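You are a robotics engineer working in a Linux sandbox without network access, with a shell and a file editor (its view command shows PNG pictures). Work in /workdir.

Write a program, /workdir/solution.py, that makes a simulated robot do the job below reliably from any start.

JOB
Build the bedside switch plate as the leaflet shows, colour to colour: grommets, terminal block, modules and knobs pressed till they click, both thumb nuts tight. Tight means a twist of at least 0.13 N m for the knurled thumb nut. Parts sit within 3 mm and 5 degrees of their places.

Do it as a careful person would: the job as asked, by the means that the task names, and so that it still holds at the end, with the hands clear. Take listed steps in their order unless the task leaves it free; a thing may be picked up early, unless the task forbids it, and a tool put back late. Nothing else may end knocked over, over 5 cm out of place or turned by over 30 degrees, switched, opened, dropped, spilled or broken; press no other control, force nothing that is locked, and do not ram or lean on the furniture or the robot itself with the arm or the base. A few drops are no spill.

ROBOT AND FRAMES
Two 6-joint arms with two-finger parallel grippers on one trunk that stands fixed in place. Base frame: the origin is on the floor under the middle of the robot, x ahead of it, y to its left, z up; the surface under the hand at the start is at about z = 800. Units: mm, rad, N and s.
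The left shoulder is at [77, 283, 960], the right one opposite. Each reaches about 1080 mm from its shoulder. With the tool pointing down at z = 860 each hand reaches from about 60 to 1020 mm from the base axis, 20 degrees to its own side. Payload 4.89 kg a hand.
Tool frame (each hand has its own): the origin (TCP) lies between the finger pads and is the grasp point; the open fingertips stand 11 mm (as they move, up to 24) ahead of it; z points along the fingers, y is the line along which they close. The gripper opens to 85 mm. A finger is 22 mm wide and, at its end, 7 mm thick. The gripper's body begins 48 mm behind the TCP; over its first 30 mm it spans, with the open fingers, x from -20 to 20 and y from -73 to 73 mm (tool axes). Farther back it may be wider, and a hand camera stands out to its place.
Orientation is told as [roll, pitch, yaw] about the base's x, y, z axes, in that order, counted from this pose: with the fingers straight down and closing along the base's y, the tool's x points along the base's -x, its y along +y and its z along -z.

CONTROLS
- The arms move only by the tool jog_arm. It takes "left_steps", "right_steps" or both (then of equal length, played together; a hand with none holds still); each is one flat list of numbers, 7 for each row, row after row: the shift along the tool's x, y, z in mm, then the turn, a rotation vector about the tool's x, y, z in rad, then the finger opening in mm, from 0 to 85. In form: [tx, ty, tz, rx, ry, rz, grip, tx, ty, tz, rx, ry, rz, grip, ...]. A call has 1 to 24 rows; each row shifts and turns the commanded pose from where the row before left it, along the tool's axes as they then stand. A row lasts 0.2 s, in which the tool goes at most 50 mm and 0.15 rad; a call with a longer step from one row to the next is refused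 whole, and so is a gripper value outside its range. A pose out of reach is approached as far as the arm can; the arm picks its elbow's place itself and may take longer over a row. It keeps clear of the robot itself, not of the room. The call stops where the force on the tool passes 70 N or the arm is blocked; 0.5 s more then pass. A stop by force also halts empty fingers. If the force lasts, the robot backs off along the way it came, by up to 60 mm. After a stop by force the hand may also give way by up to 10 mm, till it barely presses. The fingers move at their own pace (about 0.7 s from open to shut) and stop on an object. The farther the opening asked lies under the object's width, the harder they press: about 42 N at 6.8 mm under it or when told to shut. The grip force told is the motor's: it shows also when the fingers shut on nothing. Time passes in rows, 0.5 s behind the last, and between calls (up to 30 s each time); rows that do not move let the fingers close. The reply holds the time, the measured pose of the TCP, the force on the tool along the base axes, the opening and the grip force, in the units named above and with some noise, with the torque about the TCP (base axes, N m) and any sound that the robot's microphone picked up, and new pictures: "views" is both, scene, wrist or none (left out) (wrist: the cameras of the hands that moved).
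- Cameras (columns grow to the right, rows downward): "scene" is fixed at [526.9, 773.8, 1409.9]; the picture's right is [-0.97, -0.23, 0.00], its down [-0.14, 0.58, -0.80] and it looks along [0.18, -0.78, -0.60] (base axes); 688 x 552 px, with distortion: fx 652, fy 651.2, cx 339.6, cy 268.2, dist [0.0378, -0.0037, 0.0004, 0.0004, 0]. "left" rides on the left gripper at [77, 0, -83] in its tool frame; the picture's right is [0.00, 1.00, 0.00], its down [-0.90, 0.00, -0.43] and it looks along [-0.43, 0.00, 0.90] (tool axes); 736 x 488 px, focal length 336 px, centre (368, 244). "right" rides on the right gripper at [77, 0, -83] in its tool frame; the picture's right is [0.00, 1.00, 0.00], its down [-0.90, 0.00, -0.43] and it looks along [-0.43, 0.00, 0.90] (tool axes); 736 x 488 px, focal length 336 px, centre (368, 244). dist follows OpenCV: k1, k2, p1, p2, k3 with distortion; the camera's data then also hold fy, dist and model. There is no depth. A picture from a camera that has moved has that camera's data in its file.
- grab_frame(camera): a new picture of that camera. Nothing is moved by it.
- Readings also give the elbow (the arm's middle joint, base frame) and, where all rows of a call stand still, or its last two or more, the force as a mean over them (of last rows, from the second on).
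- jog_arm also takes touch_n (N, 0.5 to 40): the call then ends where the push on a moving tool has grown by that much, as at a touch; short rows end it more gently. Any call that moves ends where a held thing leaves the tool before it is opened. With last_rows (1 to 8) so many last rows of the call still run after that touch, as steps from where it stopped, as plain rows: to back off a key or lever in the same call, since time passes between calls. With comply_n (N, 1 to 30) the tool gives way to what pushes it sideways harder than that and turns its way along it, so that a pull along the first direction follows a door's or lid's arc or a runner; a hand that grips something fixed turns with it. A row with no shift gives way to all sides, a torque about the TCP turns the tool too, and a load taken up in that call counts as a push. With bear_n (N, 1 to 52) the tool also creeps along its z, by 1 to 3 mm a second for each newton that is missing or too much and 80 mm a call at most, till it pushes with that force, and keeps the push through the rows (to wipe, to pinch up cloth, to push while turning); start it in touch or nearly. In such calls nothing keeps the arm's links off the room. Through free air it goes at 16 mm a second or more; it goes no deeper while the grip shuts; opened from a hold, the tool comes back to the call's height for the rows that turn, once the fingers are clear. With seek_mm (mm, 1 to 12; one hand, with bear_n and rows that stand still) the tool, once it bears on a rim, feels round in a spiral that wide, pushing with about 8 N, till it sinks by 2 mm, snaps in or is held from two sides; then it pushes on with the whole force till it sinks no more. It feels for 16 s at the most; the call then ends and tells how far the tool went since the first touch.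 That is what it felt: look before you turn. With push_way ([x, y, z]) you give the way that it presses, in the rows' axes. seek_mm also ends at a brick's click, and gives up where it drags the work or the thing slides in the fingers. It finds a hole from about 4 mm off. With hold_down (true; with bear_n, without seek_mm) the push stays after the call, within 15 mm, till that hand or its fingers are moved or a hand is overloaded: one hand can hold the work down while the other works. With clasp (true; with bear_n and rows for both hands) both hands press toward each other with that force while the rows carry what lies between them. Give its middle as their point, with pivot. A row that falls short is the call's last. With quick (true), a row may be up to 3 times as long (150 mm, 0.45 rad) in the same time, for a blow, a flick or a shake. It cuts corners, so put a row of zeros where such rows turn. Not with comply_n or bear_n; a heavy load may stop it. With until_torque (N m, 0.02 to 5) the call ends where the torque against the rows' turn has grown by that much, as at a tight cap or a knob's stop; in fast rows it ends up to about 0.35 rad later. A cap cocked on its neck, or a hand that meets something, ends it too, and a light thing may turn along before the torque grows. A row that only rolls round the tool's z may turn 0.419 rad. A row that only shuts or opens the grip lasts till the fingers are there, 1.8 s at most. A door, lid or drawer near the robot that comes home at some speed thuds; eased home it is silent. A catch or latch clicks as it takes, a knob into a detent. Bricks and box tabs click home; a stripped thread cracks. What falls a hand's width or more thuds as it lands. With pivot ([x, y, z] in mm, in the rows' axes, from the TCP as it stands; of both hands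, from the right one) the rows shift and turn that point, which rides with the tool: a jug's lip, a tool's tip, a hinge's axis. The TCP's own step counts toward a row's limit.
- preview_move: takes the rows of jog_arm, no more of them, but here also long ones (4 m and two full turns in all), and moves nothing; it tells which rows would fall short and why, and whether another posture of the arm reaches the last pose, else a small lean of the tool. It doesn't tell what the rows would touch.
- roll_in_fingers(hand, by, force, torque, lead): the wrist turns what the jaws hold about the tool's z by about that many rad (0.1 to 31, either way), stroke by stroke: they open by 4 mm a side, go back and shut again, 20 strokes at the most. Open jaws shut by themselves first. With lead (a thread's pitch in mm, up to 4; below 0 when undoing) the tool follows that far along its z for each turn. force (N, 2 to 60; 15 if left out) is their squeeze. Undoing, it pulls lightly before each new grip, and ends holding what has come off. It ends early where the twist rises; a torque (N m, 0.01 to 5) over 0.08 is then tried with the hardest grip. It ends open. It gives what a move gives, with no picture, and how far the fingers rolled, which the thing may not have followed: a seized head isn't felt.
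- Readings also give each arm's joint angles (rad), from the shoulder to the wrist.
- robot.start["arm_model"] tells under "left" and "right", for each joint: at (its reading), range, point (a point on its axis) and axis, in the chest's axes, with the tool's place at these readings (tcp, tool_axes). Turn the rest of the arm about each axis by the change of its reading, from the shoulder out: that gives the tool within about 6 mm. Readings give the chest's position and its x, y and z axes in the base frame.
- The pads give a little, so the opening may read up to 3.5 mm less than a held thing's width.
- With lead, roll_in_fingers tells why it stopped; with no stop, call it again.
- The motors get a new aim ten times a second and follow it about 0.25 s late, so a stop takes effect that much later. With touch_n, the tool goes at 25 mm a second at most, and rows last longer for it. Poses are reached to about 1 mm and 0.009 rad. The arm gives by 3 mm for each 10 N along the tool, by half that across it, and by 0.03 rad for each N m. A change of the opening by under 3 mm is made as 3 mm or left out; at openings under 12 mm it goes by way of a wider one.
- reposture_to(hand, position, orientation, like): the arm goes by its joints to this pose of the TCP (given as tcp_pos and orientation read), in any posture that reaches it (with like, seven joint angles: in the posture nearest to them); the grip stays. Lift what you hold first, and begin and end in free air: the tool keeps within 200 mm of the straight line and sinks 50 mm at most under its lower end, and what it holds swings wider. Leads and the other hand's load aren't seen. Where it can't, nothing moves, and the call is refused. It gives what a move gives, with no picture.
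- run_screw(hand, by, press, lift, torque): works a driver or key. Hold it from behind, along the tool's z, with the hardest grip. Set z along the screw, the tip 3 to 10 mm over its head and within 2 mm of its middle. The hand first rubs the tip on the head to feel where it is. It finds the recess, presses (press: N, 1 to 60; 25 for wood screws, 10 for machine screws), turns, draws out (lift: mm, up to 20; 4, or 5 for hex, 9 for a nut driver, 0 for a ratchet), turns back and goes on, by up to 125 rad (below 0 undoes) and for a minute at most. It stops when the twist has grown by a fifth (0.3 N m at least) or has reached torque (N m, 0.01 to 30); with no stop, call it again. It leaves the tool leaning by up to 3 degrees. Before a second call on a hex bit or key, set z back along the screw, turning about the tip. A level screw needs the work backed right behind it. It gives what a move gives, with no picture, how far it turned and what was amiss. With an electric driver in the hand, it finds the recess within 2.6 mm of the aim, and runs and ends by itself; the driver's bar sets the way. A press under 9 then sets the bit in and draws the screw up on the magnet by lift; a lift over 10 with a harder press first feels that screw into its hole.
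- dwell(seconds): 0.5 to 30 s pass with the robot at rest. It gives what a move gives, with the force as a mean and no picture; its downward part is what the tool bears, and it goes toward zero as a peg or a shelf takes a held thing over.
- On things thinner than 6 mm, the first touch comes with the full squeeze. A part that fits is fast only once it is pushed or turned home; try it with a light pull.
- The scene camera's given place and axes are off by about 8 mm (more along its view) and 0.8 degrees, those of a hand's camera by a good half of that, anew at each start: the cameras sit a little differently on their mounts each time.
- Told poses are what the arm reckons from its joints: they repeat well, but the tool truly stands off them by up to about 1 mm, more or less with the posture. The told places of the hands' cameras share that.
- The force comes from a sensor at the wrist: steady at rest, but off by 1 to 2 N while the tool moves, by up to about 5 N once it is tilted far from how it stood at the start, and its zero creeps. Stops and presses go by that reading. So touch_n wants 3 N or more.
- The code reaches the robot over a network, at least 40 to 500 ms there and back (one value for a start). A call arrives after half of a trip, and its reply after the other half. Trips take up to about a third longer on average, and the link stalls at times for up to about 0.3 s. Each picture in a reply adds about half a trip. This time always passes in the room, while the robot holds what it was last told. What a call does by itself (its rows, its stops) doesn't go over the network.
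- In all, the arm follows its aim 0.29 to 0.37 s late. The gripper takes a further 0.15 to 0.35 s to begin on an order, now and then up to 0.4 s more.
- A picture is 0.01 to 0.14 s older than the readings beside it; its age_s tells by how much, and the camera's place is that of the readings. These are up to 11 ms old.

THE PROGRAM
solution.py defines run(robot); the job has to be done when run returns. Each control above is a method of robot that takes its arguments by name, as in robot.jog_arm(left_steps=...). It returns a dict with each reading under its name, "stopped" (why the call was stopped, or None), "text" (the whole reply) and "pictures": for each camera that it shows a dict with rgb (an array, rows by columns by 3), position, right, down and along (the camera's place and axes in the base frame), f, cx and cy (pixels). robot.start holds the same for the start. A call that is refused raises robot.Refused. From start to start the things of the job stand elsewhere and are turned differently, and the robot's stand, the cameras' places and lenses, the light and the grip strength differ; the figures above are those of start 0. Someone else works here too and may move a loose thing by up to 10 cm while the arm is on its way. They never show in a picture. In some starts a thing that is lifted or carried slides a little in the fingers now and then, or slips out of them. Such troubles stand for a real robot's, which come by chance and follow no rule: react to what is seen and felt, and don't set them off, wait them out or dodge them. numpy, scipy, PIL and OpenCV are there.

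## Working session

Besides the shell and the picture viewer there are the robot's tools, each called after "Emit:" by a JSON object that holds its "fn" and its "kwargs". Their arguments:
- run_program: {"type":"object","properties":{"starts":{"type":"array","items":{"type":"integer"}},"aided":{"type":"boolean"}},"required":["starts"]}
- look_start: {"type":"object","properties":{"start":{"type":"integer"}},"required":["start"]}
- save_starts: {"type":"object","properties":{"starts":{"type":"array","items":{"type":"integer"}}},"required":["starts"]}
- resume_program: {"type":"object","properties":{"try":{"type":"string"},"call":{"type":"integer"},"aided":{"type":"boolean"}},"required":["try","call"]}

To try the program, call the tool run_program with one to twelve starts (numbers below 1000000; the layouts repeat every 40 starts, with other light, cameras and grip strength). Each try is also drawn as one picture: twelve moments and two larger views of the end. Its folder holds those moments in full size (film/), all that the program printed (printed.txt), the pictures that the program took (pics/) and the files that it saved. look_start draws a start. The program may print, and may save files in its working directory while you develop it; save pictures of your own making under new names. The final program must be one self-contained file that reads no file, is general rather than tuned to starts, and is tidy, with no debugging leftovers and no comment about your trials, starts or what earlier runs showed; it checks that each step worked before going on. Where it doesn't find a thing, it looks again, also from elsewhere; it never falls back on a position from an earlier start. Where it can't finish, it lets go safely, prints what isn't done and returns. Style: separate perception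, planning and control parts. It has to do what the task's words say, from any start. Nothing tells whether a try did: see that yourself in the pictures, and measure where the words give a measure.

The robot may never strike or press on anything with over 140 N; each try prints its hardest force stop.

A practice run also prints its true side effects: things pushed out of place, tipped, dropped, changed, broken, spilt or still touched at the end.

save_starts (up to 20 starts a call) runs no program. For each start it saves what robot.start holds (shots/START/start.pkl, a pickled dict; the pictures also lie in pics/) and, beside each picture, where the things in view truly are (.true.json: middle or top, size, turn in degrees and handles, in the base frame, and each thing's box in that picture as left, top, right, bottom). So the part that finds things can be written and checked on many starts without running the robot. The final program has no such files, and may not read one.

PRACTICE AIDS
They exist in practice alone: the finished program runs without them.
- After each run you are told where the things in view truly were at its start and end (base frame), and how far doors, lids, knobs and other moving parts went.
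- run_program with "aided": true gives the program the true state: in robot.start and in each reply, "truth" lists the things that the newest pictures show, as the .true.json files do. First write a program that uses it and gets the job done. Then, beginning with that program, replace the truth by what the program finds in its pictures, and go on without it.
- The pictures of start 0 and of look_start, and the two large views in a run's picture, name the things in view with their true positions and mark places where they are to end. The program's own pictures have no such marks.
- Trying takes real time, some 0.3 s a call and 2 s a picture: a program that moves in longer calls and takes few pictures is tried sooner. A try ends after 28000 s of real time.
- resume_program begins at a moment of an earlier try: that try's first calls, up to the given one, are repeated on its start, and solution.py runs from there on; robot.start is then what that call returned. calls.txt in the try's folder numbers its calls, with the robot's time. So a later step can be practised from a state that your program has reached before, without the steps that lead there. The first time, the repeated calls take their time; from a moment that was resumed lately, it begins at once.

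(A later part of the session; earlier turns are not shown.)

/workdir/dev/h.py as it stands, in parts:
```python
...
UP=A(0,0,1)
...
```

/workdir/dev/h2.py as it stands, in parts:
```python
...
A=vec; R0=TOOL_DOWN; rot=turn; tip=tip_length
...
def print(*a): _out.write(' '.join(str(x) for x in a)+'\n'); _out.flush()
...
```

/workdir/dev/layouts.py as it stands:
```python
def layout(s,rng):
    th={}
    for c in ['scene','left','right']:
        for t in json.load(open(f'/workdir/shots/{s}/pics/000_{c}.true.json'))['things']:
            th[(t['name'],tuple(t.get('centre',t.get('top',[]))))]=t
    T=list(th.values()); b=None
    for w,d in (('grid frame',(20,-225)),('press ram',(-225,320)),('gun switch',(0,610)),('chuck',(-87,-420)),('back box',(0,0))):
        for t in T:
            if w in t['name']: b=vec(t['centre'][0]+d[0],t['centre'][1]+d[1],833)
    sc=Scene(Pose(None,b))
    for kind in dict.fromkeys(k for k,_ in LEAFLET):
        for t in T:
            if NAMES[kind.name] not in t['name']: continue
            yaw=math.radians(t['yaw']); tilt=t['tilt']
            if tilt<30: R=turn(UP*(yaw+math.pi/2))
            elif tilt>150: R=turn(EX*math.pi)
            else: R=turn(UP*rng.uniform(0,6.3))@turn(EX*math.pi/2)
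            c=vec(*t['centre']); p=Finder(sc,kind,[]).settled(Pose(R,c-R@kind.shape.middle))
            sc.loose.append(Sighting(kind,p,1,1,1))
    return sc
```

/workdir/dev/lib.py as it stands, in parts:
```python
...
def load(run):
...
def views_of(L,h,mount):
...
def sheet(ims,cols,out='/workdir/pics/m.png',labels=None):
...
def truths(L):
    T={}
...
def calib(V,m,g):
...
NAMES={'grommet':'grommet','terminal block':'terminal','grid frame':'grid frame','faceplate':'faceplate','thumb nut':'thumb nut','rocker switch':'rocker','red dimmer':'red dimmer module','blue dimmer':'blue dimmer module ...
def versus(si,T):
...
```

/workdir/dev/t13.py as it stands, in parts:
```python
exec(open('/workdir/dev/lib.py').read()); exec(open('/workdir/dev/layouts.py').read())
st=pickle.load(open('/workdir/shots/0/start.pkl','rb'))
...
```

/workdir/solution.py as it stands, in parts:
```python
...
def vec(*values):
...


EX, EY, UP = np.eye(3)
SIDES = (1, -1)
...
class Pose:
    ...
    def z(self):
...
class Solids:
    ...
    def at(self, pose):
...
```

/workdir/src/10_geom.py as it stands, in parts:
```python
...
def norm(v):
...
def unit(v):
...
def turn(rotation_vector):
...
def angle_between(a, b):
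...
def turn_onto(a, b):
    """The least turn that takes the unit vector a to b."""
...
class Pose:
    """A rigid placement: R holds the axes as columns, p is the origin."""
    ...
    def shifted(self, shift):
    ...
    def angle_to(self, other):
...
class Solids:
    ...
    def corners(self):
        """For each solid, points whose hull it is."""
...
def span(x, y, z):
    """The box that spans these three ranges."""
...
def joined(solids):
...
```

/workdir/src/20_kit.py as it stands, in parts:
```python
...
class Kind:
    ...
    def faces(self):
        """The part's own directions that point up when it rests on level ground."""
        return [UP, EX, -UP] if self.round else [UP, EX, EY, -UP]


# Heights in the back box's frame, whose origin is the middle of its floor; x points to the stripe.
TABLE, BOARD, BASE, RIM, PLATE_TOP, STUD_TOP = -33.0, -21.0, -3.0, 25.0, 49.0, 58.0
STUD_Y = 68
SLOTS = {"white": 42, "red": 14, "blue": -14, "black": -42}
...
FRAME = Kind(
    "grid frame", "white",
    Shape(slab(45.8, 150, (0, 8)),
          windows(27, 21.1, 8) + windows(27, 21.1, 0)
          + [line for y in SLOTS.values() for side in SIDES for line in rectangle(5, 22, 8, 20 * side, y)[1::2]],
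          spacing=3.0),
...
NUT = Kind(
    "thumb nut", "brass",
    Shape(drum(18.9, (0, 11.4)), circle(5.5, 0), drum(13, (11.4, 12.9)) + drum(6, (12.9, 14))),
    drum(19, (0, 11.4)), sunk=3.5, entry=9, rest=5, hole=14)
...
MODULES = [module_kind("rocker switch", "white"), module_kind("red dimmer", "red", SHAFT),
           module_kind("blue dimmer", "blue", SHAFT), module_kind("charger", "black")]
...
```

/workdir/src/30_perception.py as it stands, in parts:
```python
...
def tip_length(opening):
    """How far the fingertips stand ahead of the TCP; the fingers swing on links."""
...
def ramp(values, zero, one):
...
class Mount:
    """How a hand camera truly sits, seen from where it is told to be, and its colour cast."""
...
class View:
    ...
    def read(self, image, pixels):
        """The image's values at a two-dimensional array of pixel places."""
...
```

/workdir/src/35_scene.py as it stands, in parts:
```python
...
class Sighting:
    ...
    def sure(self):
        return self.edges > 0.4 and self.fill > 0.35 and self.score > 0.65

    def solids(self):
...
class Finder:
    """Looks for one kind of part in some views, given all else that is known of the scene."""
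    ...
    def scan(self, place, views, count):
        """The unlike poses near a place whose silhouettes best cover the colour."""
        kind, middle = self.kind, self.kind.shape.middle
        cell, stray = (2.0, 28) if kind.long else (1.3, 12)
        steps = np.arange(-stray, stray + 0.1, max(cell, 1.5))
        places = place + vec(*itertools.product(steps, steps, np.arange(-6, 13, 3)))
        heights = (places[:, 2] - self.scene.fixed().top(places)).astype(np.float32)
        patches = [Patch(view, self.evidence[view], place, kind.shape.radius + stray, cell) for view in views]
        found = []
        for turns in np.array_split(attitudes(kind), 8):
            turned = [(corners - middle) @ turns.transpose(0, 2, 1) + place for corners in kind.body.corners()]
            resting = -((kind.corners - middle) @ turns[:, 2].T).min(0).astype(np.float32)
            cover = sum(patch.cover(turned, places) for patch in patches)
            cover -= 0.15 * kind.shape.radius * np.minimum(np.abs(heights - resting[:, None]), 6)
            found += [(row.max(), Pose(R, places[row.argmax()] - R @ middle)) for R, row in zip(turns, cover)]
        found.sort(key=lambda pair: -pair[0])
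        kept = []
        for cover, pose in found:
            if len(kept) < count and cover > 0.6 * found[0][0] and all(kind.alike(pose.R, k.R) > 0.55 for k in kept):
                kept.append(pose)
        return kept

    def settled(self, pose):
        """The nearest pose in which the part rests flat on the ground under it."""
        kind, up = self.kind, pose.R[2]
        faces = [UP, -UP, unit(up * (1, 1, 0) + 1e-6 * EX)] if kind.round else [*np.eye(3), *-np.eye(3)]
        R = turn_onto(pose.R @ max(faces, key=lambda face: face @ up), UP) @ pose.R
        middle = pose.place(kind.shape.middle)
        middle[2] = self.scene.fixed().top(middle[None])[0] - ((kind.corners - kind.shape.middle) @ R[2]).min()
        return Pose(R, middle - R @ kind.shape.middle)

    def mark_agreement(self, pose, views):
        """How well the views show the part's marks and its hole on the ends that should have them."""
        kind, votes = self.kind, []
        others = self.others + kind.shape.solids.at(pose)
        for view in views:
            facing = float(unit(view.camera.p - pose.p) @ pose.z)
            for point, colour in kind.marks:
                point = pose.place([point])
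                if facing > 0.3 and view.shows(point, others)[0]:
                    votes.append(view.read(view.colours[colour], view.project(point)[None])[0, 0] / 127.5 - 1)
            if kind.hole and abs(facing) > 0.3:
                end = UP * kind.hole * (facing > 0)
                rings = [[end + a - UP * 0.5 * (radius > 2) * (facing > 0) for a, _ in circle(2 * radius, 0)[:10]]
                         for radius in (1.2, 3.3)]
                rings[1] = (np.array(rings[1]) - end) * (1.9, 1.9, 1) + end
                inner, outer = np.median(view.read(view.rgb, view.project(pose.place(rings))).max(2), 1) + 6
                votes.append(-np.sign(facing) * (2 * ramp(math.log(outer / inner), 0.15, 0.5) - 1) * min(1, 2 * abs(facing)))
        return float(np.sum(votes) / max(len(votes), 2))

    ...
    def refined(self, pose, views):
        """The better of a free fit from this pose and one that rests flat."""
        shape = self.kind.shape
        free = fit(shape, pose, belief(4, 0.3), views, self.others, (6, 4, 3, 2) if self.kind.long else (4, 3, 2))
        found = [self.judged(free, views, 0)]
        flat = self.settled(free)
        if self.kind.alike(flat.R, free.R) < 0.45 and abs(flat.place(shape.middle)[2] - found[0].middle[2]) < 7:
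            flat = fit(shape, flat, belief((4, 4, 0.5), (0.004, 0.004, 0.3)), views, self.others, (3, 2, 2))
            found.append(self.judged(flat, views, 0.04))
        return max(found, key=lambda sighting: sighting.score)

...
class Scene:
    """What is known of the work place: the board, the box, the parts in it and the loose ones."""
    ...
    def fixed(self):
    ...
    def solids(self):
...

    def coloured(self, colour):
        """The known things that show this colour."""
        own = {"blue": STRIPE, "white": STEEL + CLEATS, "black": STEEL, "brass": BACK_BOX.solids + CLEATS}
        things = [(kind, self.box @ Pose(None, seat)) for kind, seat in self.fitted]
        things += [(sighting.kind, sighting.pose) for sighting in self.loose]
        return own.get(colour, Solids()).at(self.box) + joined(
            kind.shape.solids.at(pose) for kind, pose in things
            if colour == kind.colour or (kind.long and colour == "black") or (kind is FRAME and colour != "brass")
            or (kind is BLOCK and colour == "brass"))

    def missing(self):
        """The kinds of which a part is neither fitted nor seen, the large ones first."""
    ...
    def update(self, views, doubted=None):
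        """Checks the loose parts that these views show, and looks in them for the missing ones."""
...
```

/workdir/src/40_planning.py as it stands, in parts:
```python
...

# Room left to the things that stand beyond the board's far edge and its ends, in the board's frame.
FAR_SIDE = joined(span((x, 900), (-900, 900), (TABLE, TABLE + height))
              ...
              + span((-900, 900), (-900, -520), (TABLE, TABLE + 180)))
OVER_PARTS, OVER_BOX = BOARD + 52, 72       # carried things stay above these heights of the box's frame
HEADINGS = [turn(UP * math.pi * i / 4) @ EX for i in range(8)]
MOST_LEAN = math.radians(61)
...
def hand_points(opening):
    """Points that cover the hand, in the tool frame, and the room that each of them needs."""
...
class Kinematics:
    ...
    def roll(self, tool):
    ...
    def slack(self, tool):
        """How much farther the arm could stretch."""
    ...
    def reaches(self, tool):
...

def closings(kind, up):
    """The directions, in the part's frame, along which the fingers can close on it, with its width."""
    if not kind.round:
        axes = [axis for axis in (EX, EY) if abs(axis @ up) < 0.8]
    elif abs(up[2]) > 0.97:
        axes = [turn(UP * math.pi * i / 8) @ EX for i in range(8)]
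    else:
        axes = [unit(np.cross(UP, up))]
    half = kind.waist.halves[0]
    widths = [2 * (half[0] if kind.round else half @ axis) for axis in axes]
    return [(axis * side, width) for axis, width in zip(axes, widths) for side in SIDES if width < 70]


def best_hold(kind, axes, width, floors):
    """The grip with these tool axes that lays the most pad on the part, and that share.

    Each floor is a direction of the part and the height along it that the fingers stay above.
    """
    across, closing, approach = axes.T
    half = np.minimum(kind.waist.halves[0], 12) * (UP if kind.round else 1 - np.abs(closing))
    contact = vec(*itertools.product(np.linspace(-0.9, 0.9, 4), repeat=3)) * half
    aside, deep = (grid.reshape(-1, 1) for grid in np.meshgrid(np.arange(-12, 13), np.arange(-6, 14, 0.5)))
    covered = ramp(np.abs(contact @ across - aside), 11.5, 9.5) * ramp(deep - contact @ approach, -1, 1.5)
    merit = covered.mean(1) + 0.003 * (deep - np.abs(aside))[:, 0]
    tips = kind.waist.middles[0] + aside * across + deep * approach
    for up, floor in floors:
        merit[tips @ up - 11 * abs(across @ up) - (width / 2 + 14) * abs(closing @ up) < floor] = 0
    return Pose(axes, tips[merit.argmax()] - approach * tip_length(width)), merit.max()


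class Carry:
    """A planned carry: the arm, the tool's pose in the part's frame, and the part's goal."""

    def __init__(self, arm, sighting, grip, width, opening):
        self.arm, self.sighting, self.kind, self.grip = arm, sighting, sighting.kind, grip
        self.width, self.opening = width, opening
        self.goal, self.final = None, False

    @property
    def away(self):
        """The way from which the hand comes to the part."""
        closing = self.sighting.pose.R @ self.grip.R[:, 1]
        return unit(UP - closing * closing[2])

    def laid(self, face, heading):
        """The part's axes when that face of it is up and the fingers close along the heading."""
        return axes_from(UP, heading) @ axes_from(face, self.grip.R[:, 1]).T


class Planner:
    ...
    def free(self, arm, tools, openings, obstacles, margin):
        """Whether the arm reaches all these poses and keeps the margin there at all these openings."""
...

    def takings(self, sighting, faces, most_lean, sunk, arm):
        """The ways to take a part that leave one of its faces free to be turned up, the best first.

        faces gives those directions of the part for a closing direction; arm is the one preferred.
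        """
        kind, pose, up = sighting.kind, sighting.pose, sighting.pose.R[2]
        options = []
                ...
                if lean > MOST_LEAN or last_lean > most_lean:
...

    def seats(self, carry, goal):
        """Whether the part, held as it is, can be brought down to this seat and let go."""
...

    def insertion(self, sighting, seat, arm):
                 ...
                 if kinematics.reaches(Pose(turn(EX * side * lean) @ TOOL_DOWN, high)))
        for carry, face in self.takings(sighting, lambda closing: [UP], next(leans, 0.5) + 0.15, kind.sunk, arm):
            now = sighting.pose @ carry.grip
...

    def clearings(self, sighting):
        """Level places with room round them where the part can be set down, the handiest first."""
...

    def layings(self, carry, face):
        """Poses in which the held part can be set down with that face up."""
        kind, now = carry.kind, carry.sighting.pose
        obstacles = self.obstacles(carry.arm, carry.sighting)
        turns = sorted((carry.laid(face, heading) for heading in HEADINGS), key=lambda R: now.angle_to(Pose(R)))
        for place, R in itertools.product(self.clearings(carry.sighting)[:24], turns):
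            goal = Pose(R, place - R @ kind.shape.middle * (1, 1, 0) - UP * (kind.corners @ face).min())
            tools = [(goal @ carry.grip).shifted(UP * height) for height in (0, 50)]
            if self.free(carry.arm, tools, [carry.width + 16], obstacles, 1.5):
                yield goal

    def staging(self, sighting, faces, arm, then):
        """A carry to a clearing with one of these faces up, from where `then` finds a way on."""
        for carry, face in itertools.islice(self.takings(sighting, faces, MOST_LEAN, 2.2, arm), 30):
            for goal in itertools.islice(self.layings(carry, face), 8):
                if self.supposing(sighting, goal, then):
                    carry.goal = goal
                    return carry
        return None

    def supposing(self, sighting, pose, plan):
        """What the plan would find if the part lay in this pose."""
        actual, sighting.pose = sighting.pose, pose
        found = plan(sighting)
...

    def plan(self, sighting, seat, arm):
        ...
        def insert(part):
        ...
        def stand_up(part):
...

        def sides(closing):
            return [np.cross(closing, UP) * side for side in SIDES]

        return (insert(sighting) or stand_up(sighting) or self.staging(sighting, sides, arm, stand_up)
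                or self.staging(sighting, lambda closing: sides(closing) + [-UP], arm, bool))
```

View /workdir/pics/m.png

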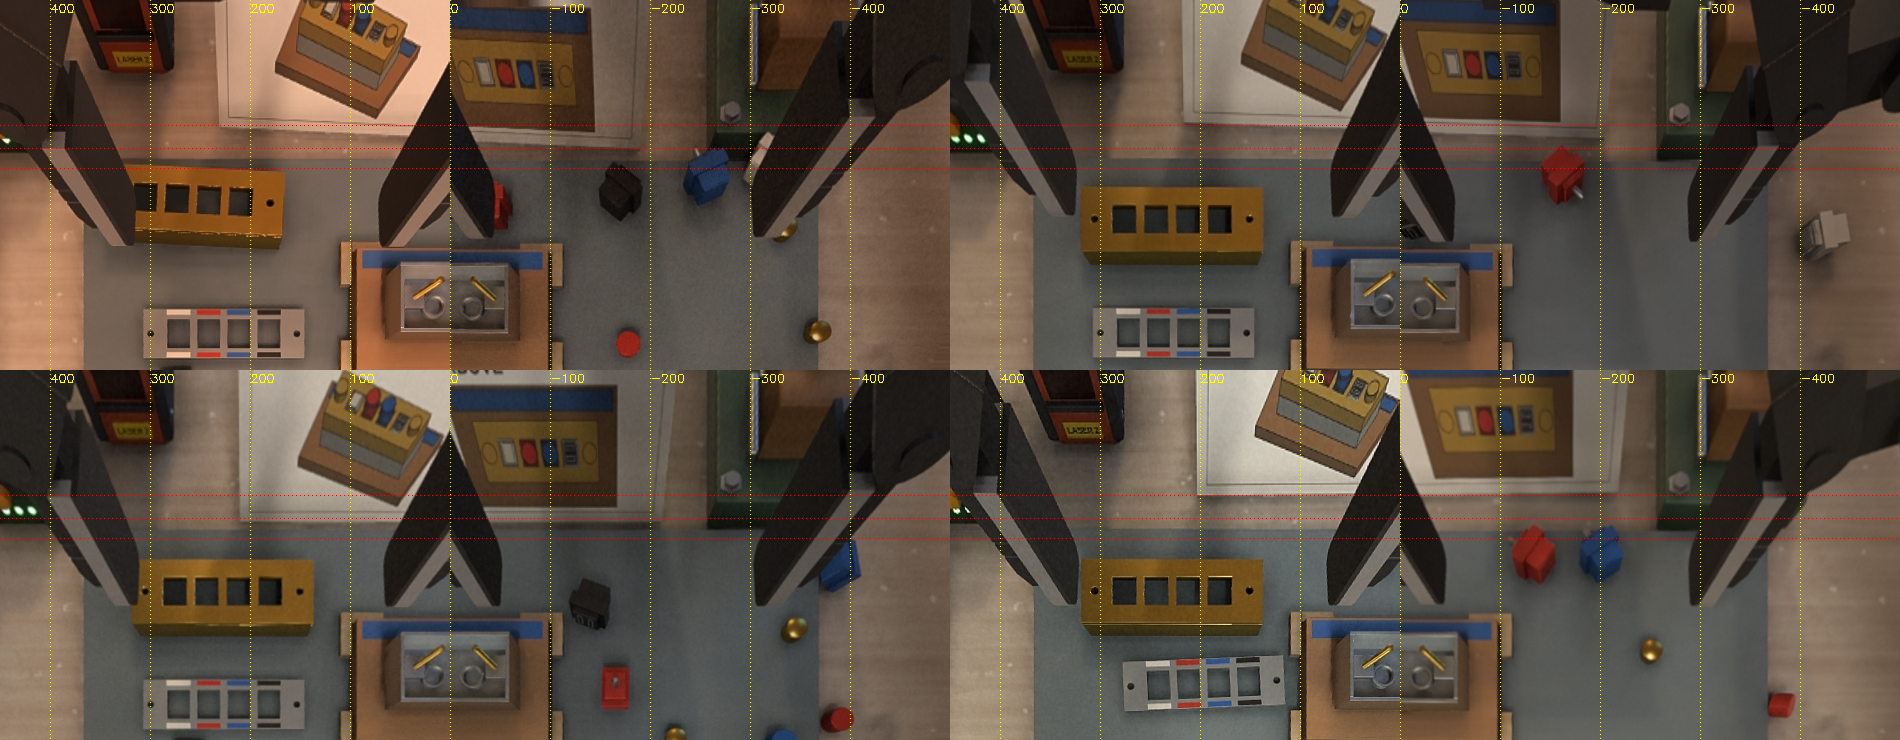

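```bash
cd /workdir; python3 - <<'E'
p='src/20_kit.py'; s=open(p).read()
s=s.replace('''        return [UP, EX, -UP] if self.round else [UP, EX, EY, -UP]
''','''        return [UP, EX, -UP] if self.round else [UP, EX, EY, -UP]

    def nearest_face(self, up):
        faces = [UP, -UP, unit(up * (1, 1, 0) + 1e-6 * EX)] if self.round else [*np.eye(3), *-np.eye(3)]
        return max(faces, key=lambda face: face @ up)
''')
open(p,'w').write(s)
p='src/35_scene.py'; s=open(p).read()
s=s.replace('''        kind, up = self.kind, pose.R[2]
        faces = [UP, -UP, unit(up * (1, 1, 0) + 1e-6 * EX)] if kind.round else [*np.eye(3), *-np.eye(3)]
        R = turn_onto(pose.R @ max(faces, key=lambda face: face @ up), UP) @ pose.R
''','''        kind = self.kind
        R = turn_onto(pose.R @ kind.nearest_face(pose.R[2]), UP) @ pose.R
''')
s=s.replace("cell, stray = (2.0, 28) if kind.long else (1.3, 12)","cell, stray = (2.5, 55) if kind.long else (1.3, 12)")
s=s.replace("return self.edges > 0.4 and self.fill > 0.35 and self.score > 0.65","return self.edges > 0.25 and self.fill > 0.35 and self.score > 0.58")
open(p,'w').write(s)
E
cat > dev/t8.py <<'E'
exec(open('/workdir/dev/lib.py').read())
for s in (6,11,17,29):
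    L=load(f'015_start{s}'); T=truths(L)
    B=[t for t in T if 'back box' in t['name']][0]; g=Pose(None,[*B['centre'][:2],833]); W=[]
    for h in ('left','right'):
        m=Mount(); A=views_of(L,h,m); V=A[3:7] if h=='left' else A[1:5]; p=calib(V,m,g)
        W+=(A[1:3]+A[7:]) if h=='left' else A[5:]
    sc=Scene(p); t0=time.time(); sc.update(W); print(s,'%.1fs'%(time.time()-t0),'missing',[k.name for k in sc.missing()])
    for si in sc.loose:
        t=min([t for t in T if NAMES[si.kind.name] in t['name']],key=lambda t:norm(vec(*t['centre'])-si.middle))
        if si.kind in MODULES or si.kind in (NUT,FRAME): print('   ',versus(si,T),'yaw',t['yaw'],'zhead %.0f'%math.degrees(math.atan2(si.pose.z[1],si.pose.z[0])),si.pose.R[2])
E
python3 dev/t8.py
```

```text
6 7.5s missing []
    grid frame     sc 1.19 e 0.69 f 0.78 tilt   0 (  0) d [-0.3 -0.9  0.6]  yaw -90.0 zhead 101 [ 0. -0.  1.]
    red dimmer     sc 0.92 e 0.47 f 0.82 tilt  90 ( 90) d [ 1.1 -0.5 -0. ]  yaw 179.0 zhead -2 [-0.  1.  0.]
    blue dimmer    sc 0.99 e 0.53 f 0.86 tilt  90 ( 90) d [ 1.6  0.3 -0.2]  yaw -156.0 zhead 24 [-0.  1.  0.]
    rocker switch  sc 0.72 e 0.31 f 0.87 tilt  76 ( 90) d [-1.3 -0.7  5.5] BAD yaw 153.0 zhead 138 [0.97 0.04 0.25]
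    charger        sc 0.99 e 0.52 f 0.88 tilt  90 ( 90) d [ 2.1  0.2 -0.7]  yaw 140.0 zhead -39 [0. 1. 0.]
    thumb nut      sc 0.85 e 0.36 f 0.74 tilt  90 (  0) d [-0.3  0.2  0.9] BAD yaw -125.0 zhead 180 [1.   0.08 0.  ]
    thumb nut      sc 0.79 e 0.33 f 0.75 tilt  79 (  0) d [1.6 1.2 0.1] BAD yaw 52.0 zhead 55 [0.98 0.01 0.19]
11 8.8s missing ['rocker switch']
    grid frame     sc 1.24 e 0.71 f 0.77 tilt   0 (  0) d [-0.4  0.2  0.6]  yaw -90.0 zhead -86 [-0.  0.  1.]
    red dimmer     sc 0.88 e 0.43 f 0.82 tilt  90 ( 90) d [ 3.3  0.3 -3.2] BAD yaw 43.0 zhead -137 [0. 1. 0.]
    blue dimmer    sc 0.90 e 0.50 f 0.81 tilt  85 ( 90) d [ 0.8 -1.2 -0.1]  yaw 179.0 zhead -90 [0.57 0.82 0.09]
    charger        sc 0.92 e 0.48 f 0.81 tilt  90 ( 90) d [ 1.2  0.9 -0.8]  yaw 15.0 zhead -165 [-0.  1.  0.]
    thumb nut      sc 0.75 e 0.32 f 0.76 tilt  88 (  0) d [ 0.1 -0.   0.3] BAD yaw -14.0 zhead 63 [ 1.   -0.    0.04]
    thumb nut      sc 0.74 e 0.29 f 0.81 tilt  80 (  0) d [ 0.7 -1.3 -2.4] BAD yaw 101.0 zhead 167 [ 0.98 -0.    0.18]
17 9.4s missing []
    grid frame     sc 1.28 e 0.74 f 0.80 tilt   0 (  0) d [-0.1  0.1  0.3]  yaw -90.0 zhead -59 [-0.  0.  1.]
    red dimmer     sc 0.94 e 0.46 f 0.79 tilt   0 (  0) d [ 0.5  0.2 -1.7]  yaw -90.0 zhead 66 [-0. -0.  1.]
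    blue dimmer    sc 0.91 e 0.49 f 0.83 tilt 121 (120) d [ 0.8 -0.1 -3.3]  yaw -81.0 zhead -75 [ 0.06  0.85 -0.52]
    rocker switch  sc 0.94 e 0.55 f 0.89 tilt  90 ( 90) d [ 0.1  0.7 -0.8]  yaw -2.0 zhead 178 [-0.  1.  0.]
    charger        sc 0.91 e 0.49 f 0.82 tilt  90 ( 90) d [ 0.8 -0.4 -1.8]  yaw -21.0 zhead 159 [-0.  1.  0.]
    thumb nut      sc 0.74 e 0.32 f 0.75 tilt 106 (  0) d [-1.7  0.7 -2.2] BAD yaw 160.0 zhead 145 [ 0.96  0.04 -0.28]
    thumb nut      sc 0.68 e 0.30 f 0.74 tilt  76 (  0) d [-0.3  1.4 -2.3] BAD yaw -150.0 zhead 39 [ 0.97 -0.02  0.24]
29 8.3s missing ['thumb nut']
    grid frame     sc 1.14 e 0.63 f 0.71 tilt   0 (  0) d [-1.2  1.2  0.4]  yaw -88.0 zhead -71 [-0.  0.  1.]
    red dimmer     sc 0.90 e 0.44 f 0.84 tilt  90 ( 90) d [ 1.   2.  -1.1]  yaw -124.0 zhead 55 [-0.  1.  0.]
    blue dimmer    sc 0.95 e 0.47 f 0.89 tilt  90 ( 90) d [ 1.4  2.3 -1.7]  yaw -147.0 zhead 32 [-0.  1.  0.]
    rocker switch  sc 0.98 e 0.53 f 0.89 tilt  90 ( 90) d [ 2.5  1.9 -2.2] BAD yaw -80.0 zhead 101 [-0.  1.  0.]
    charger        sc 0.97 e 0.51 f 0.84 tilt  90 ( 90) d [ 0.6  2.  -1.6]  yaw -14.0 zhead 167 [-0.  1.  0.]
    thumb nut      sc 0.77 e 0.34 f 0.82 tilt  90 ( 90) d [0.2 0.4 0.3]  yaw -88.0 zhead 179 [1.   0.01 0.  ]
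```

```bash
cd /workdir; python3 - <<'E'
p='src/40_planning.py'; s=open(p).read()
a=s.index("# Room left to"); b=s.index("OVER_PARTS, OVER_BOX")
s=s[:a]+'''def kept_out(y, steps):
    return joined(span((x, 900), y, (TABLE, TABLE + height)) for x, height in steps)


# Room left, in the board's frame, to the leaflet and the press beyond it and the tools at its ends.
FAR_SIDE = (kept_out((-230, 900), ((168, 22), (176, 45), (186, 75), (200, 110), (220, 170), (250, 300)))
            + kept_out((-400, -248), ((151, 33), (185, 75), (198, 330))) + kept_out((-900, -230), [(215, 330)]))
BOARD_ENDS = (kept_out((375, 900), [(-10, 245)]) + kept_out((450, 900), [(-900, 100)])
              + kept_out((-900, -520), [(-900, 180)]))
'''+s[b:]
a=s.index("def closings("); b=s.index("class Carry:")
s=s[:a]+'''def closings(kind, up):
    """The directions, in the part's frame, along which the fingers can close on it, with its width."""
    if not kind.round:
        axes = [EX, EY, UP]
    elif abs(up[2]) > 0.97:
        axes = [turn(UP * math.pi * i / 8) @ EX for i in range(8)]
    else:
        axes = [unit(np.cross(UP, up)), UP]
    half = kind.waist.halves[0]
    widths = [kind.shape.high[2] if axis is UP else 2 * (half[0] if kind.round else half @ axis) for axis in axes]
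    return [(axis * side, width) for axis, width in zip(axes, widths) for side in SIDES
            if width < 70 and abs(axis @ up) < 0.8]


def best_hold(kind, axes, width, floors):
    """The grip with these tool axes that lays the most pad on the part, and a measure of that.

    Each floor is a direction of the part and the height along it that the fingers stay above.
    """
    across, closing, approach = axes.T
    if closing[2]:
        middle, half = kind.shape.middle, vec(3, 3, 0)
    else:
        middle, half = kind.waist.middles[0], np.minimum(kind.waist.halves[0], 12) * (UP if kind.round else 1 - abs(closing))
    contact = vec(*itertools.product(*(np.linspace(-size, size, 7 if size else 1) for size in 0.86 * half)))
    aside, deep = (grid.reshape(-1, 1) for grid in np.meshgrid(np.arange(-12, 13), np.arange(-6, 14, 0.5)))
    covered = ramp(np.abs(contact @ across - aside), 12, 9) * ramp(deep - contact @ approach, -1.5, 2)
    merit = covered.mean(1) + 0.003 * (deep - np.abs(aside))[:, 0]
    tips = middle + aside * across + deep * approach
    for up, floor in floors:
        merit[tips @ up - 11 * abs(across @ up) - (width / 2 + 14) * abs(closing @ up) < floor] = 0
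    return Pose(axes, tips[merit.argmax()] - approach * tip_length(width)), merit.max() * (0.6 if closing[2] else 1)


'''+s[b:]
a=s.index("    def takings("); b=s.index("    def seats(")
s=s[:a]+'''    def takings(self, sighting, faces, most_lean, sinkings, arm):
        """The ways to take a part that leave one of its faces free to be turned up, the best first.

        faces gives those directions of the part for a closing direction; sinkings are heights
        over its lowest point that the fingers may keep to then; arm is the one preferred.
        """
        kind, pose, up = sighting.kind, sighting.pose, sighting.pose.R[2]
        options = {}
        for (closing, width), pitch in itertools.product(closings(kind, up), np.radians(np.arange(-82.5, 83, 7.5))):
            approach = turn(closing * pitch) @ unit(closing * (closing @ up) - up)
            axes = np.column_stack([np.cross(closing, approach), closing, approach])
            for face, sunk, higher in itertools.product(faces(closing), sinkings, (0, 3, 7, 14)):
                lean, last_lean = angle_between(approach, -up), angle_between(approach, -face)
                if lean > MOST_LEAN or last_lean > most_lean or abs(face @ closing) > 0.1:
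                    continue
                floors = [(up, (kind.corners @ up).min() + 2 + higher), (face, (kind.corners @ face).min() + sunk)]
                grip, hold = best_hold(kind, axes, width, floors)
                tool = pose @ grip
                for (name, kinematics), spare in itertools.product(self.kinematics.items(), (16, 7)):
                    if hold > 0.3 and kinematics.reaches(tool):
                        cost = (lean ** 2 + 1.5 * last_lean ** 2 + 0.5 * (lean + last_lean) - 2 * min(hold, 0.65)
                                - 0.1 * hold + 0.6 * (spare < 16) + 0.3 * (sunk < 0) + 0.15 * (name != arm)
                                + 0.02 * abs(kinematics.roll(tool)) + 0.002 * max(0, 60 - kinematics.slack(tool)))
                        options[cost] = Carry(name, sighting, grip, width, width + spare), face
        obstacles = {name: self.obstacles(name, sighting) for name in self.kinematics}
        for carry, face in map(options.get, sorted(options)):
            tools = [(pose @ carry.grip).shifted(carry.away * height) for height in (0, 12, 30)]
            margin = 0.1 * (carry.opening - carry.width) - 0.2
            if self.free(carry.arm, tools, [carry.opening, carry.width], obstacles[carry.arm], margin):
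                yield carry, face

'''+s[b:]
s=s.replace("next(leans, 0.5) + 0.15, kind.sunk, arm)","next(leans, 0.5) + 0.15, [kind.sunk], arm)")
a=s.index("    def layings("); b=s.index("    def supposing(")
s=s[:a]+'''    def layings(self, carry, face):
        """Poses in which the held part, or a fingertip just under it, meets the ground with that face up."""
        kind, now = carry.kind, carry.sighting.pose
        obstacles = self.obstacles(carry.arm, carry.sighting)
        lowest = min((kind.corners @ face).min(), (carry.grip.place(hand_points(round(carry.width))[0]) @ face).min() - 1)
        turns = sorted((carry.laid(face, heading) for heading in HEADINGS), key=lambda R: now.angle_to(Pose(R)))
        for place, R in itertools.product(self.clearings(carry.sighting)[:24], turns):
            goal = Pose(R, place - R @ kind.shape.middle * (1, 1, 0) - UP * lowest)
            tools = [(goal @ carry.grip).shifted(UP * height) for height in (2, 50)]
            if self.free(carry.arm, tools, [carry.width + 16], obstacles, 2):
                yield goal

    def staging(self, sighting, faces, arm, then):
        """A carry to a clearing with one of these faces up, from where `then` finds a way on."""
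        trials = ((carry, goal) for carry, face in self.takings(sighting, faces, MOST_LEAN, (2, -2), arm)
                  for goal in itertools.islice(self.layings(carry, face), 8))
        for carry, goal in itertools.islice(trials, 24):
            if self.supposing(sighting, self.scene.settled(sighting.kind, goal), then):
                carry.goal = goal
                return carry
        return None

'''+s[b:]
a=s.index("        def sides(closing):")
s=s[:a]+'''        def sides(closing):
            return [] if closing[2] else [np.cross(closing, UP) * side for side in SIDES]

        resting = sighting.kind.nearest_face(sighting.pose.R[2])
        return (insert(sighting) or stand_up(sighting) or self.staging(sighting, sides, arm, stand_up)
                or self.staging(sighting, lambda closing: [resting], arm, bool))
'''
open(p,'w').write(s)

p='src/35_scene.py'; s=open(p).read()
a=s.index("    def settled(self, pose):"); b=s.index("    def mark_agreement")
s=s[:a]+s[b:]
s=s.replace("flat = self.settled(free)","flat = self.scene.settled(self.kind, free)")
s=s.replace('''    def coloured(self, colour):''','''    def settled(self, kind, pose):
        """The nearest pose in which a part rests flat on the ground under it."""
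        R = turn_onto(pose.R @ kind.nearest_face(pose.R[2]), UP) @ pose.R
        middle = pose.place(kind.shape.middle)
        middle[2] = self.fixed().top(middle[None])[0] - ((kind.corners - kind.shape.middle) @ R[2]).min()
        return Pose(R, middle - R @ kind.shape.middle)

    def coloured(self, colour):''')
open(p,'w').write(s)

p='dev/layouts.py'; s=open(p).read()
s=s.replace("else: R=turn(UP*rng.uniform(0,6.3))@turn(EX*math.pi/2)","else: R=turn(UP*(yaw-math.pi/2))@turn(EX*math.pi/2)")
s=s.replace("p=Finder(sc,kind,[]).settled(Pose(R,c-R@kind.shape.middle))","p=sc.settled(kind,Pose(R,c-R@kind.shape.middle))\n            p=p.shifted(UP*max(0,(sc.fixed().top(p.place(kind.corners))-p.place(kind.corners)[:,2]).max()))")
open(p,'w').write(s)
E
cat > /tmp/run13.sh <<'E'
cd /workdir; (timeout 560 python3 dev/t13.py $(seq 0 2 38) > /tmp/a.txt 2>&1 &) ; timeout 560 python3 dev/t13.py $(seq 1 2 39) > /tmp/b.txt 2>&1; while pgrep -f dev/t13.py >/dev/null; do sleep 1; done; sort -n /tmp/a.txt /tmp/b.txt | sed 's/gro.:L //g; s/ter.:L //; s/gri.:L //'
E
bash /tmp/run13.sh
```

```text
0 [750.  90.] 7s max 2.5 rocs:R30/60 R redd:L L53/38 L blud:L53/38 L chac:L L38/53 L facf:L8/8 thun:L L30/60 L thun:L redk:L bluk:R 
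1 [850.  40.] 91s max 72.1 rocs:R53/38 L8/8 redd:L8/8 L30/60 L blud:R30/60 R8/8 chac:R38/53 R facf:FAILthun:R R53/38 L thun:R redk:R R30/60 L bluk:L53/38 L60/30 L8/8 
2 [700.  40.] 4s max 1.0 rocs:L45/45 R redd:R R45/45 R blud:R53/38 R chac:R45/45 R facf:L15/15 L thun:R thun:R redk:R bluk:R 
3 [750. -10.] 5s max 1.6 grog:L8/8 rocs:R53/38t R redd:L L30/60 L blud:R53/38 R chac:R53/38 R facf:L23/23 L thun:R thun:R redk:R bluk:R 
4 [850. -60.] 416s max 85.0 grog:R terb:L8/8 grif:FAILrocs:R53/38 R redd:R30/60 R blud:R53/38 R chac:R8/8 R53/38 R facf:L8/8 L L L L thun:R8/8 thun:R redk:R bluk:R 
5 [750. -10.] 11s max 8.5 rocs:R53/38 R redd:R45/45 R blud:R R45/45 R chac:R R45/45 R facf:L8/8 thun:R thun:R redk:R bluk:R 
6 [800.  90.] 10s max 2.5 rocs:FAILredd:L8/8 L53/38 L blud:Rt R38/53 R chac:R8/8 R53/38 R facf:L15/15 L thun:R L thun:R redk:R8/8 bluk:R60/30 R60/30 R 
7 [800. -10.] 7s max 2.0 rocs:R R45/45 R redd:R53/38 R blud:FAILchac:R53/38 R facf:L15/15 L thun:R thun:R redk:R bluk:R 
8 [700.  40.] 12s max 5.6 rocs:L53/38 R redd:R R38/53 R blud:FAILchac:R8/8 L53/38 L facf:L23/23 L thun:L thun:L53/38 R60/30 R redk:R bluk:R 
9 [850. 140.] 6s max 1.0 rocs:R15/15 L45/45 L8/8 redd:FAILblud:R30/60 L8/8 chac:FAILfacf:L8/8 thun:L thun:L53/38 L45/45 L redk:L8/8 bluk:L 
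10 [800. 140.] 9s max 2.9 rocs:R8/8 R38/53 L redd:L53/38 L blud:R L45/45 L chac:L45/45t L facf:L8/8 thun:L thun:L redk:L8/8 bluk:L 
11 [750. -10.] 5s max 1.2 rocs:R R38/53 R redd:R53/38 R blud:R45/45 R chac:R L53/38 L facf:L15/15 L thun:L thun:R redk:R bluk:R 
12 [800.  90.] 7s max 3.2 rocs:R R45/45 L8/8 redd:L8/8 L53/38 L blud:L53/38 R chac:L30/60 R facf:L8/8 thun:L thun:L redk:L bluk:L 
13 [850.  40.] 84s max 70.0 rocs:R R53/38 L8/8 redd:R15/15 R45/45 L8/8 blud:R8/8t R53/38 R8/8 chac:L23/23 L53/38 L facf:L15/15 L thun:L thun:R redk:R L bluk:L53/38 L60/30 L8/8 
14 [800.  40.] 8s max 1.2 rocs:R R45/45 R redd:L38/38 R53/38 R blud:R R30/60 R chac:L30/60 L facf:L15/15 L thun:L thun:L53/38 R30/60 R redk:R bluk:R60/30 R60/30 R 
15 [900.  90.] 14s max 2.1 grog:L8/8 grif:L8/8 rocs:FAILredd:R L53/38 L15/15 blud:R8/8 R30/60 L15/15 chac:R38/53 L15/15 facf:FAILthun:L thun:R15/15 redk:L8/8 bluk:R15/15 R L60/30 L15/15 
16 [700. -10.] 6s max 1.4 rocs:L53/38 L redd:R R45/45 R blud:R chac:R8/8t R53/38 R facf:L15/15 L thun:R thun:R redk:R bluk:R R53/38 R 
17 [700.  40.] 4s max 1.5 rocs:L53/38 L redd:L blud:R38/53t R chac:R30/60t R facf:L15/15 L thun:R thun:R redk:R bluk:R 
18 [850. -10.] 19s max 8.4 grog:L8/8 grif:L8/8 rocs:L53/38 L8/8 redd:R23/23 R53/38 L blud:R R45/45 R chac:R R45/45 R facf:L15/15 L8/8 thun:R L8/8 thun:R redk:R8/8 bluk:R 
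19 [700. 140.] 7s max 3.1 rocs:L53/38 L redd:L45/45t L blud:L45/45 L chac:L L53/38 L facf:L15/15t L thun:L thun:L redk:L bluk:L 
20 [800.  40.] 9s max 3.1 rocs:R53/38 R redd:L8/8 L45/45 L blud:R30/60 R chac:R38/53 R facf:L15/15 L thun:R53/53t L thun:L redk:R bluk:R 
21 [750.  90.] 13s max 4.9 terb:Lt rocs:R53/38 R redd:R R30/60 R blud:R30/60t R chac:L L53/38 L facf:L8/8 thun:FAILthun:L redk:R bluk:R 
22 [850.  40.] 17s max 3.8 rocs:R30/60 L redd:R L45/45 L blud:R8/8 R30/60 R8/8 chac:L23/23 L38/53 L facf:L15/15 L thun:L thun:R redk:R L8/8 bluk:L60/30 R38/53 L 
23 [750.  40.] 5s max 0.6 rocs:R R45/45 R redd:R R53/38 R blud:R30/60 R chac:R30/60 R facf:L15/15 L thun:R thun:R redk:L52/38t R bluk:R 
24 [750.  90.] 14s max 4.1 rocs:FAILredd:L L45/45 L blud:R R45/45 R chac:R38/53 R facf:L15/15 L thun:R8/8 thun:R redk:R bluk:Rt R53/38 R 
25 [800. -10.] 6s max 0.9 rocs:Rt R53/38 R redd:R8/8 L30/60 L blud:R R30/60 R chac:R R38/53 R facf:L thun:L thun:R redk:R bluk:R 
26 [800. 140.] 6s max 1.5 rocs:R L45/45 L redd:L53/38 L blud:L53/38 L chac:L L53/38 L facf:L8/8 thun:L thun:L redk:L bluk:L 
27 [800. -10.] 4s max 0.7 rocs:R38/53 R redd:R53/38 R blud:R53/38 R chac:L30/30 L38/53 L facf:L15/15 L thun:L thun:R redk:R bluk:R 
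28 [700.  40.] 5s max 1.6 terb:L8/8 rocs:R R53/38 R redd:R38/53 R blud:R R53/38 R chac:R53/38 R facf:L8/8 thun:R thun:R redk:R bluk:R 
29 [700.  90.] 40s max 28.7 rocs:R R R53/38 R redd:R L53/38 L blud:R L53/38 L chac:R45/45t L facf:L8/8 thun:L thun:L L53/38 L redk:FAILbluk:L 
```

```bash
cd /workdir; python3 - <<'E'
import json
for s in (1,2,3,6):
    for c in ['scene','left','right']:
        for t in json.load(open(f'shots/{s}/pics/000_{c}.true.json'))['things']:
            if 'chuck' in t['name']: print(s,t['centre'])
E
cat > dev/t14.py <<'E'
exec(open('/workdir/dev/lib.py').read()); exec(open('/workdir/dev/layouts.py').read())
ims=[];lab=[]
for s,nm in ((7,'blue dimmer'),(8,'blue dimmer'),(9,'red dimmer'),(9,'charger'),(15,'rocker switch'),(21,'thumb nut'),(24,'rocker switch'),(29,'red knob'),(4,'grid frame'),(1,'faceplate'),(15,'faceplate'),(31,'grid frame')):
    sc=layout(s,np.random.default_rng(s))
    si=[x for x in sc.loose if x.kind.name==nm][0]
    print(s,nm,sc.box.p,si.middle-sc.box.p,si.pose.z)
    im=np.full((300,300,3),255,np.uint8); c=si.middle
    def draw(S,col):
        for k in S.corners():
            px=np.column_stack([150-(k[:,1]-c[1])*1.3,150-(k[:,0]-c[0])*1.3]); cv2.polylines(im,[cv2.convexHull(np.clip(px,-3000,3000).astype(np.int32))],True,col,1)
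    draw(sc.fixed(),(0,0,0)); draw((FAR_SIDE+BOARD_ENDS).at(sc.board),(0,0,255))
    for o in sc.loose: draw(o.solids(),(255,0,0) if o is si else (0,150,0))
    ims.append(im); lab.append('%d %s'%(s,nm))
sheet(ims,4,labels=lab)
E
python3 dev/t14.py
```

```text
1 [937.0, 460.0, 1007.0]
1 [937.0, 460.0, 1007.0]
1 [937.0, 460.0, 1007.0]
2 [787.0, 460.0, 1007.0]
2 [787.0, 460.0, 1007.0]
2 [787.0, 460.0, 1007.0]
3 [837.0, 410.0, 1007.0]
3 [837.0, 410.0, 1007.0]
3 [837.0, 410.0, 1007.0]
6 [887.0, 510.0, 1007.0]
6 [887.0, 510.0, 1007.0]
6 [887.0, 510.0, 1007.0]
7 blue dimmer [800. -10. 833.] [ 136.   -271.     -9.15] [ 0.92 -0.39  0.  ]
8 blue dimmer [700.  40. 833.] [ 131.   -289.     -9.15] [0.82 0.57 0.  ]
9 red dimmer [850. 140. 833.] [126.   -40.    -9.15] [0.07 1.   0.  ]
9 charger [850. 140. 833.] [124.     2.    -9.15] [0.17 0.98 0.  ]
15 rocker switch [900.  90. 833.] [ 121.   -332.     -9.15] [ 0.5  -0.87  0.  ]
21 thumb nut [750.  90. 833.] [ 144. -349.  -14.] [0. 0. 1.]
24 rocker switch [750.  90. 833.] [ 140.   -315.     -9.15] [-0.57 -0.82  0.  ]
29 red knob [700.  90. 833.] [ -18. -372.  -21.] [-0.59  0.81 -0.  ]
4 grid frame [850. -60. 833.] [ 99.  18. -17.] [0. 0. 1.]
1 faceplate [850.  40. 833.] [ 85.  237.   -9.2] [0. 0. 1.]
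15 faceplate [900.  90. 833.] [113.   30.   -9.2] [0. 0. 1.]
31 grid frame [850. -60. 833.] [110.  20. -17.] [0. 0. 1.]
```

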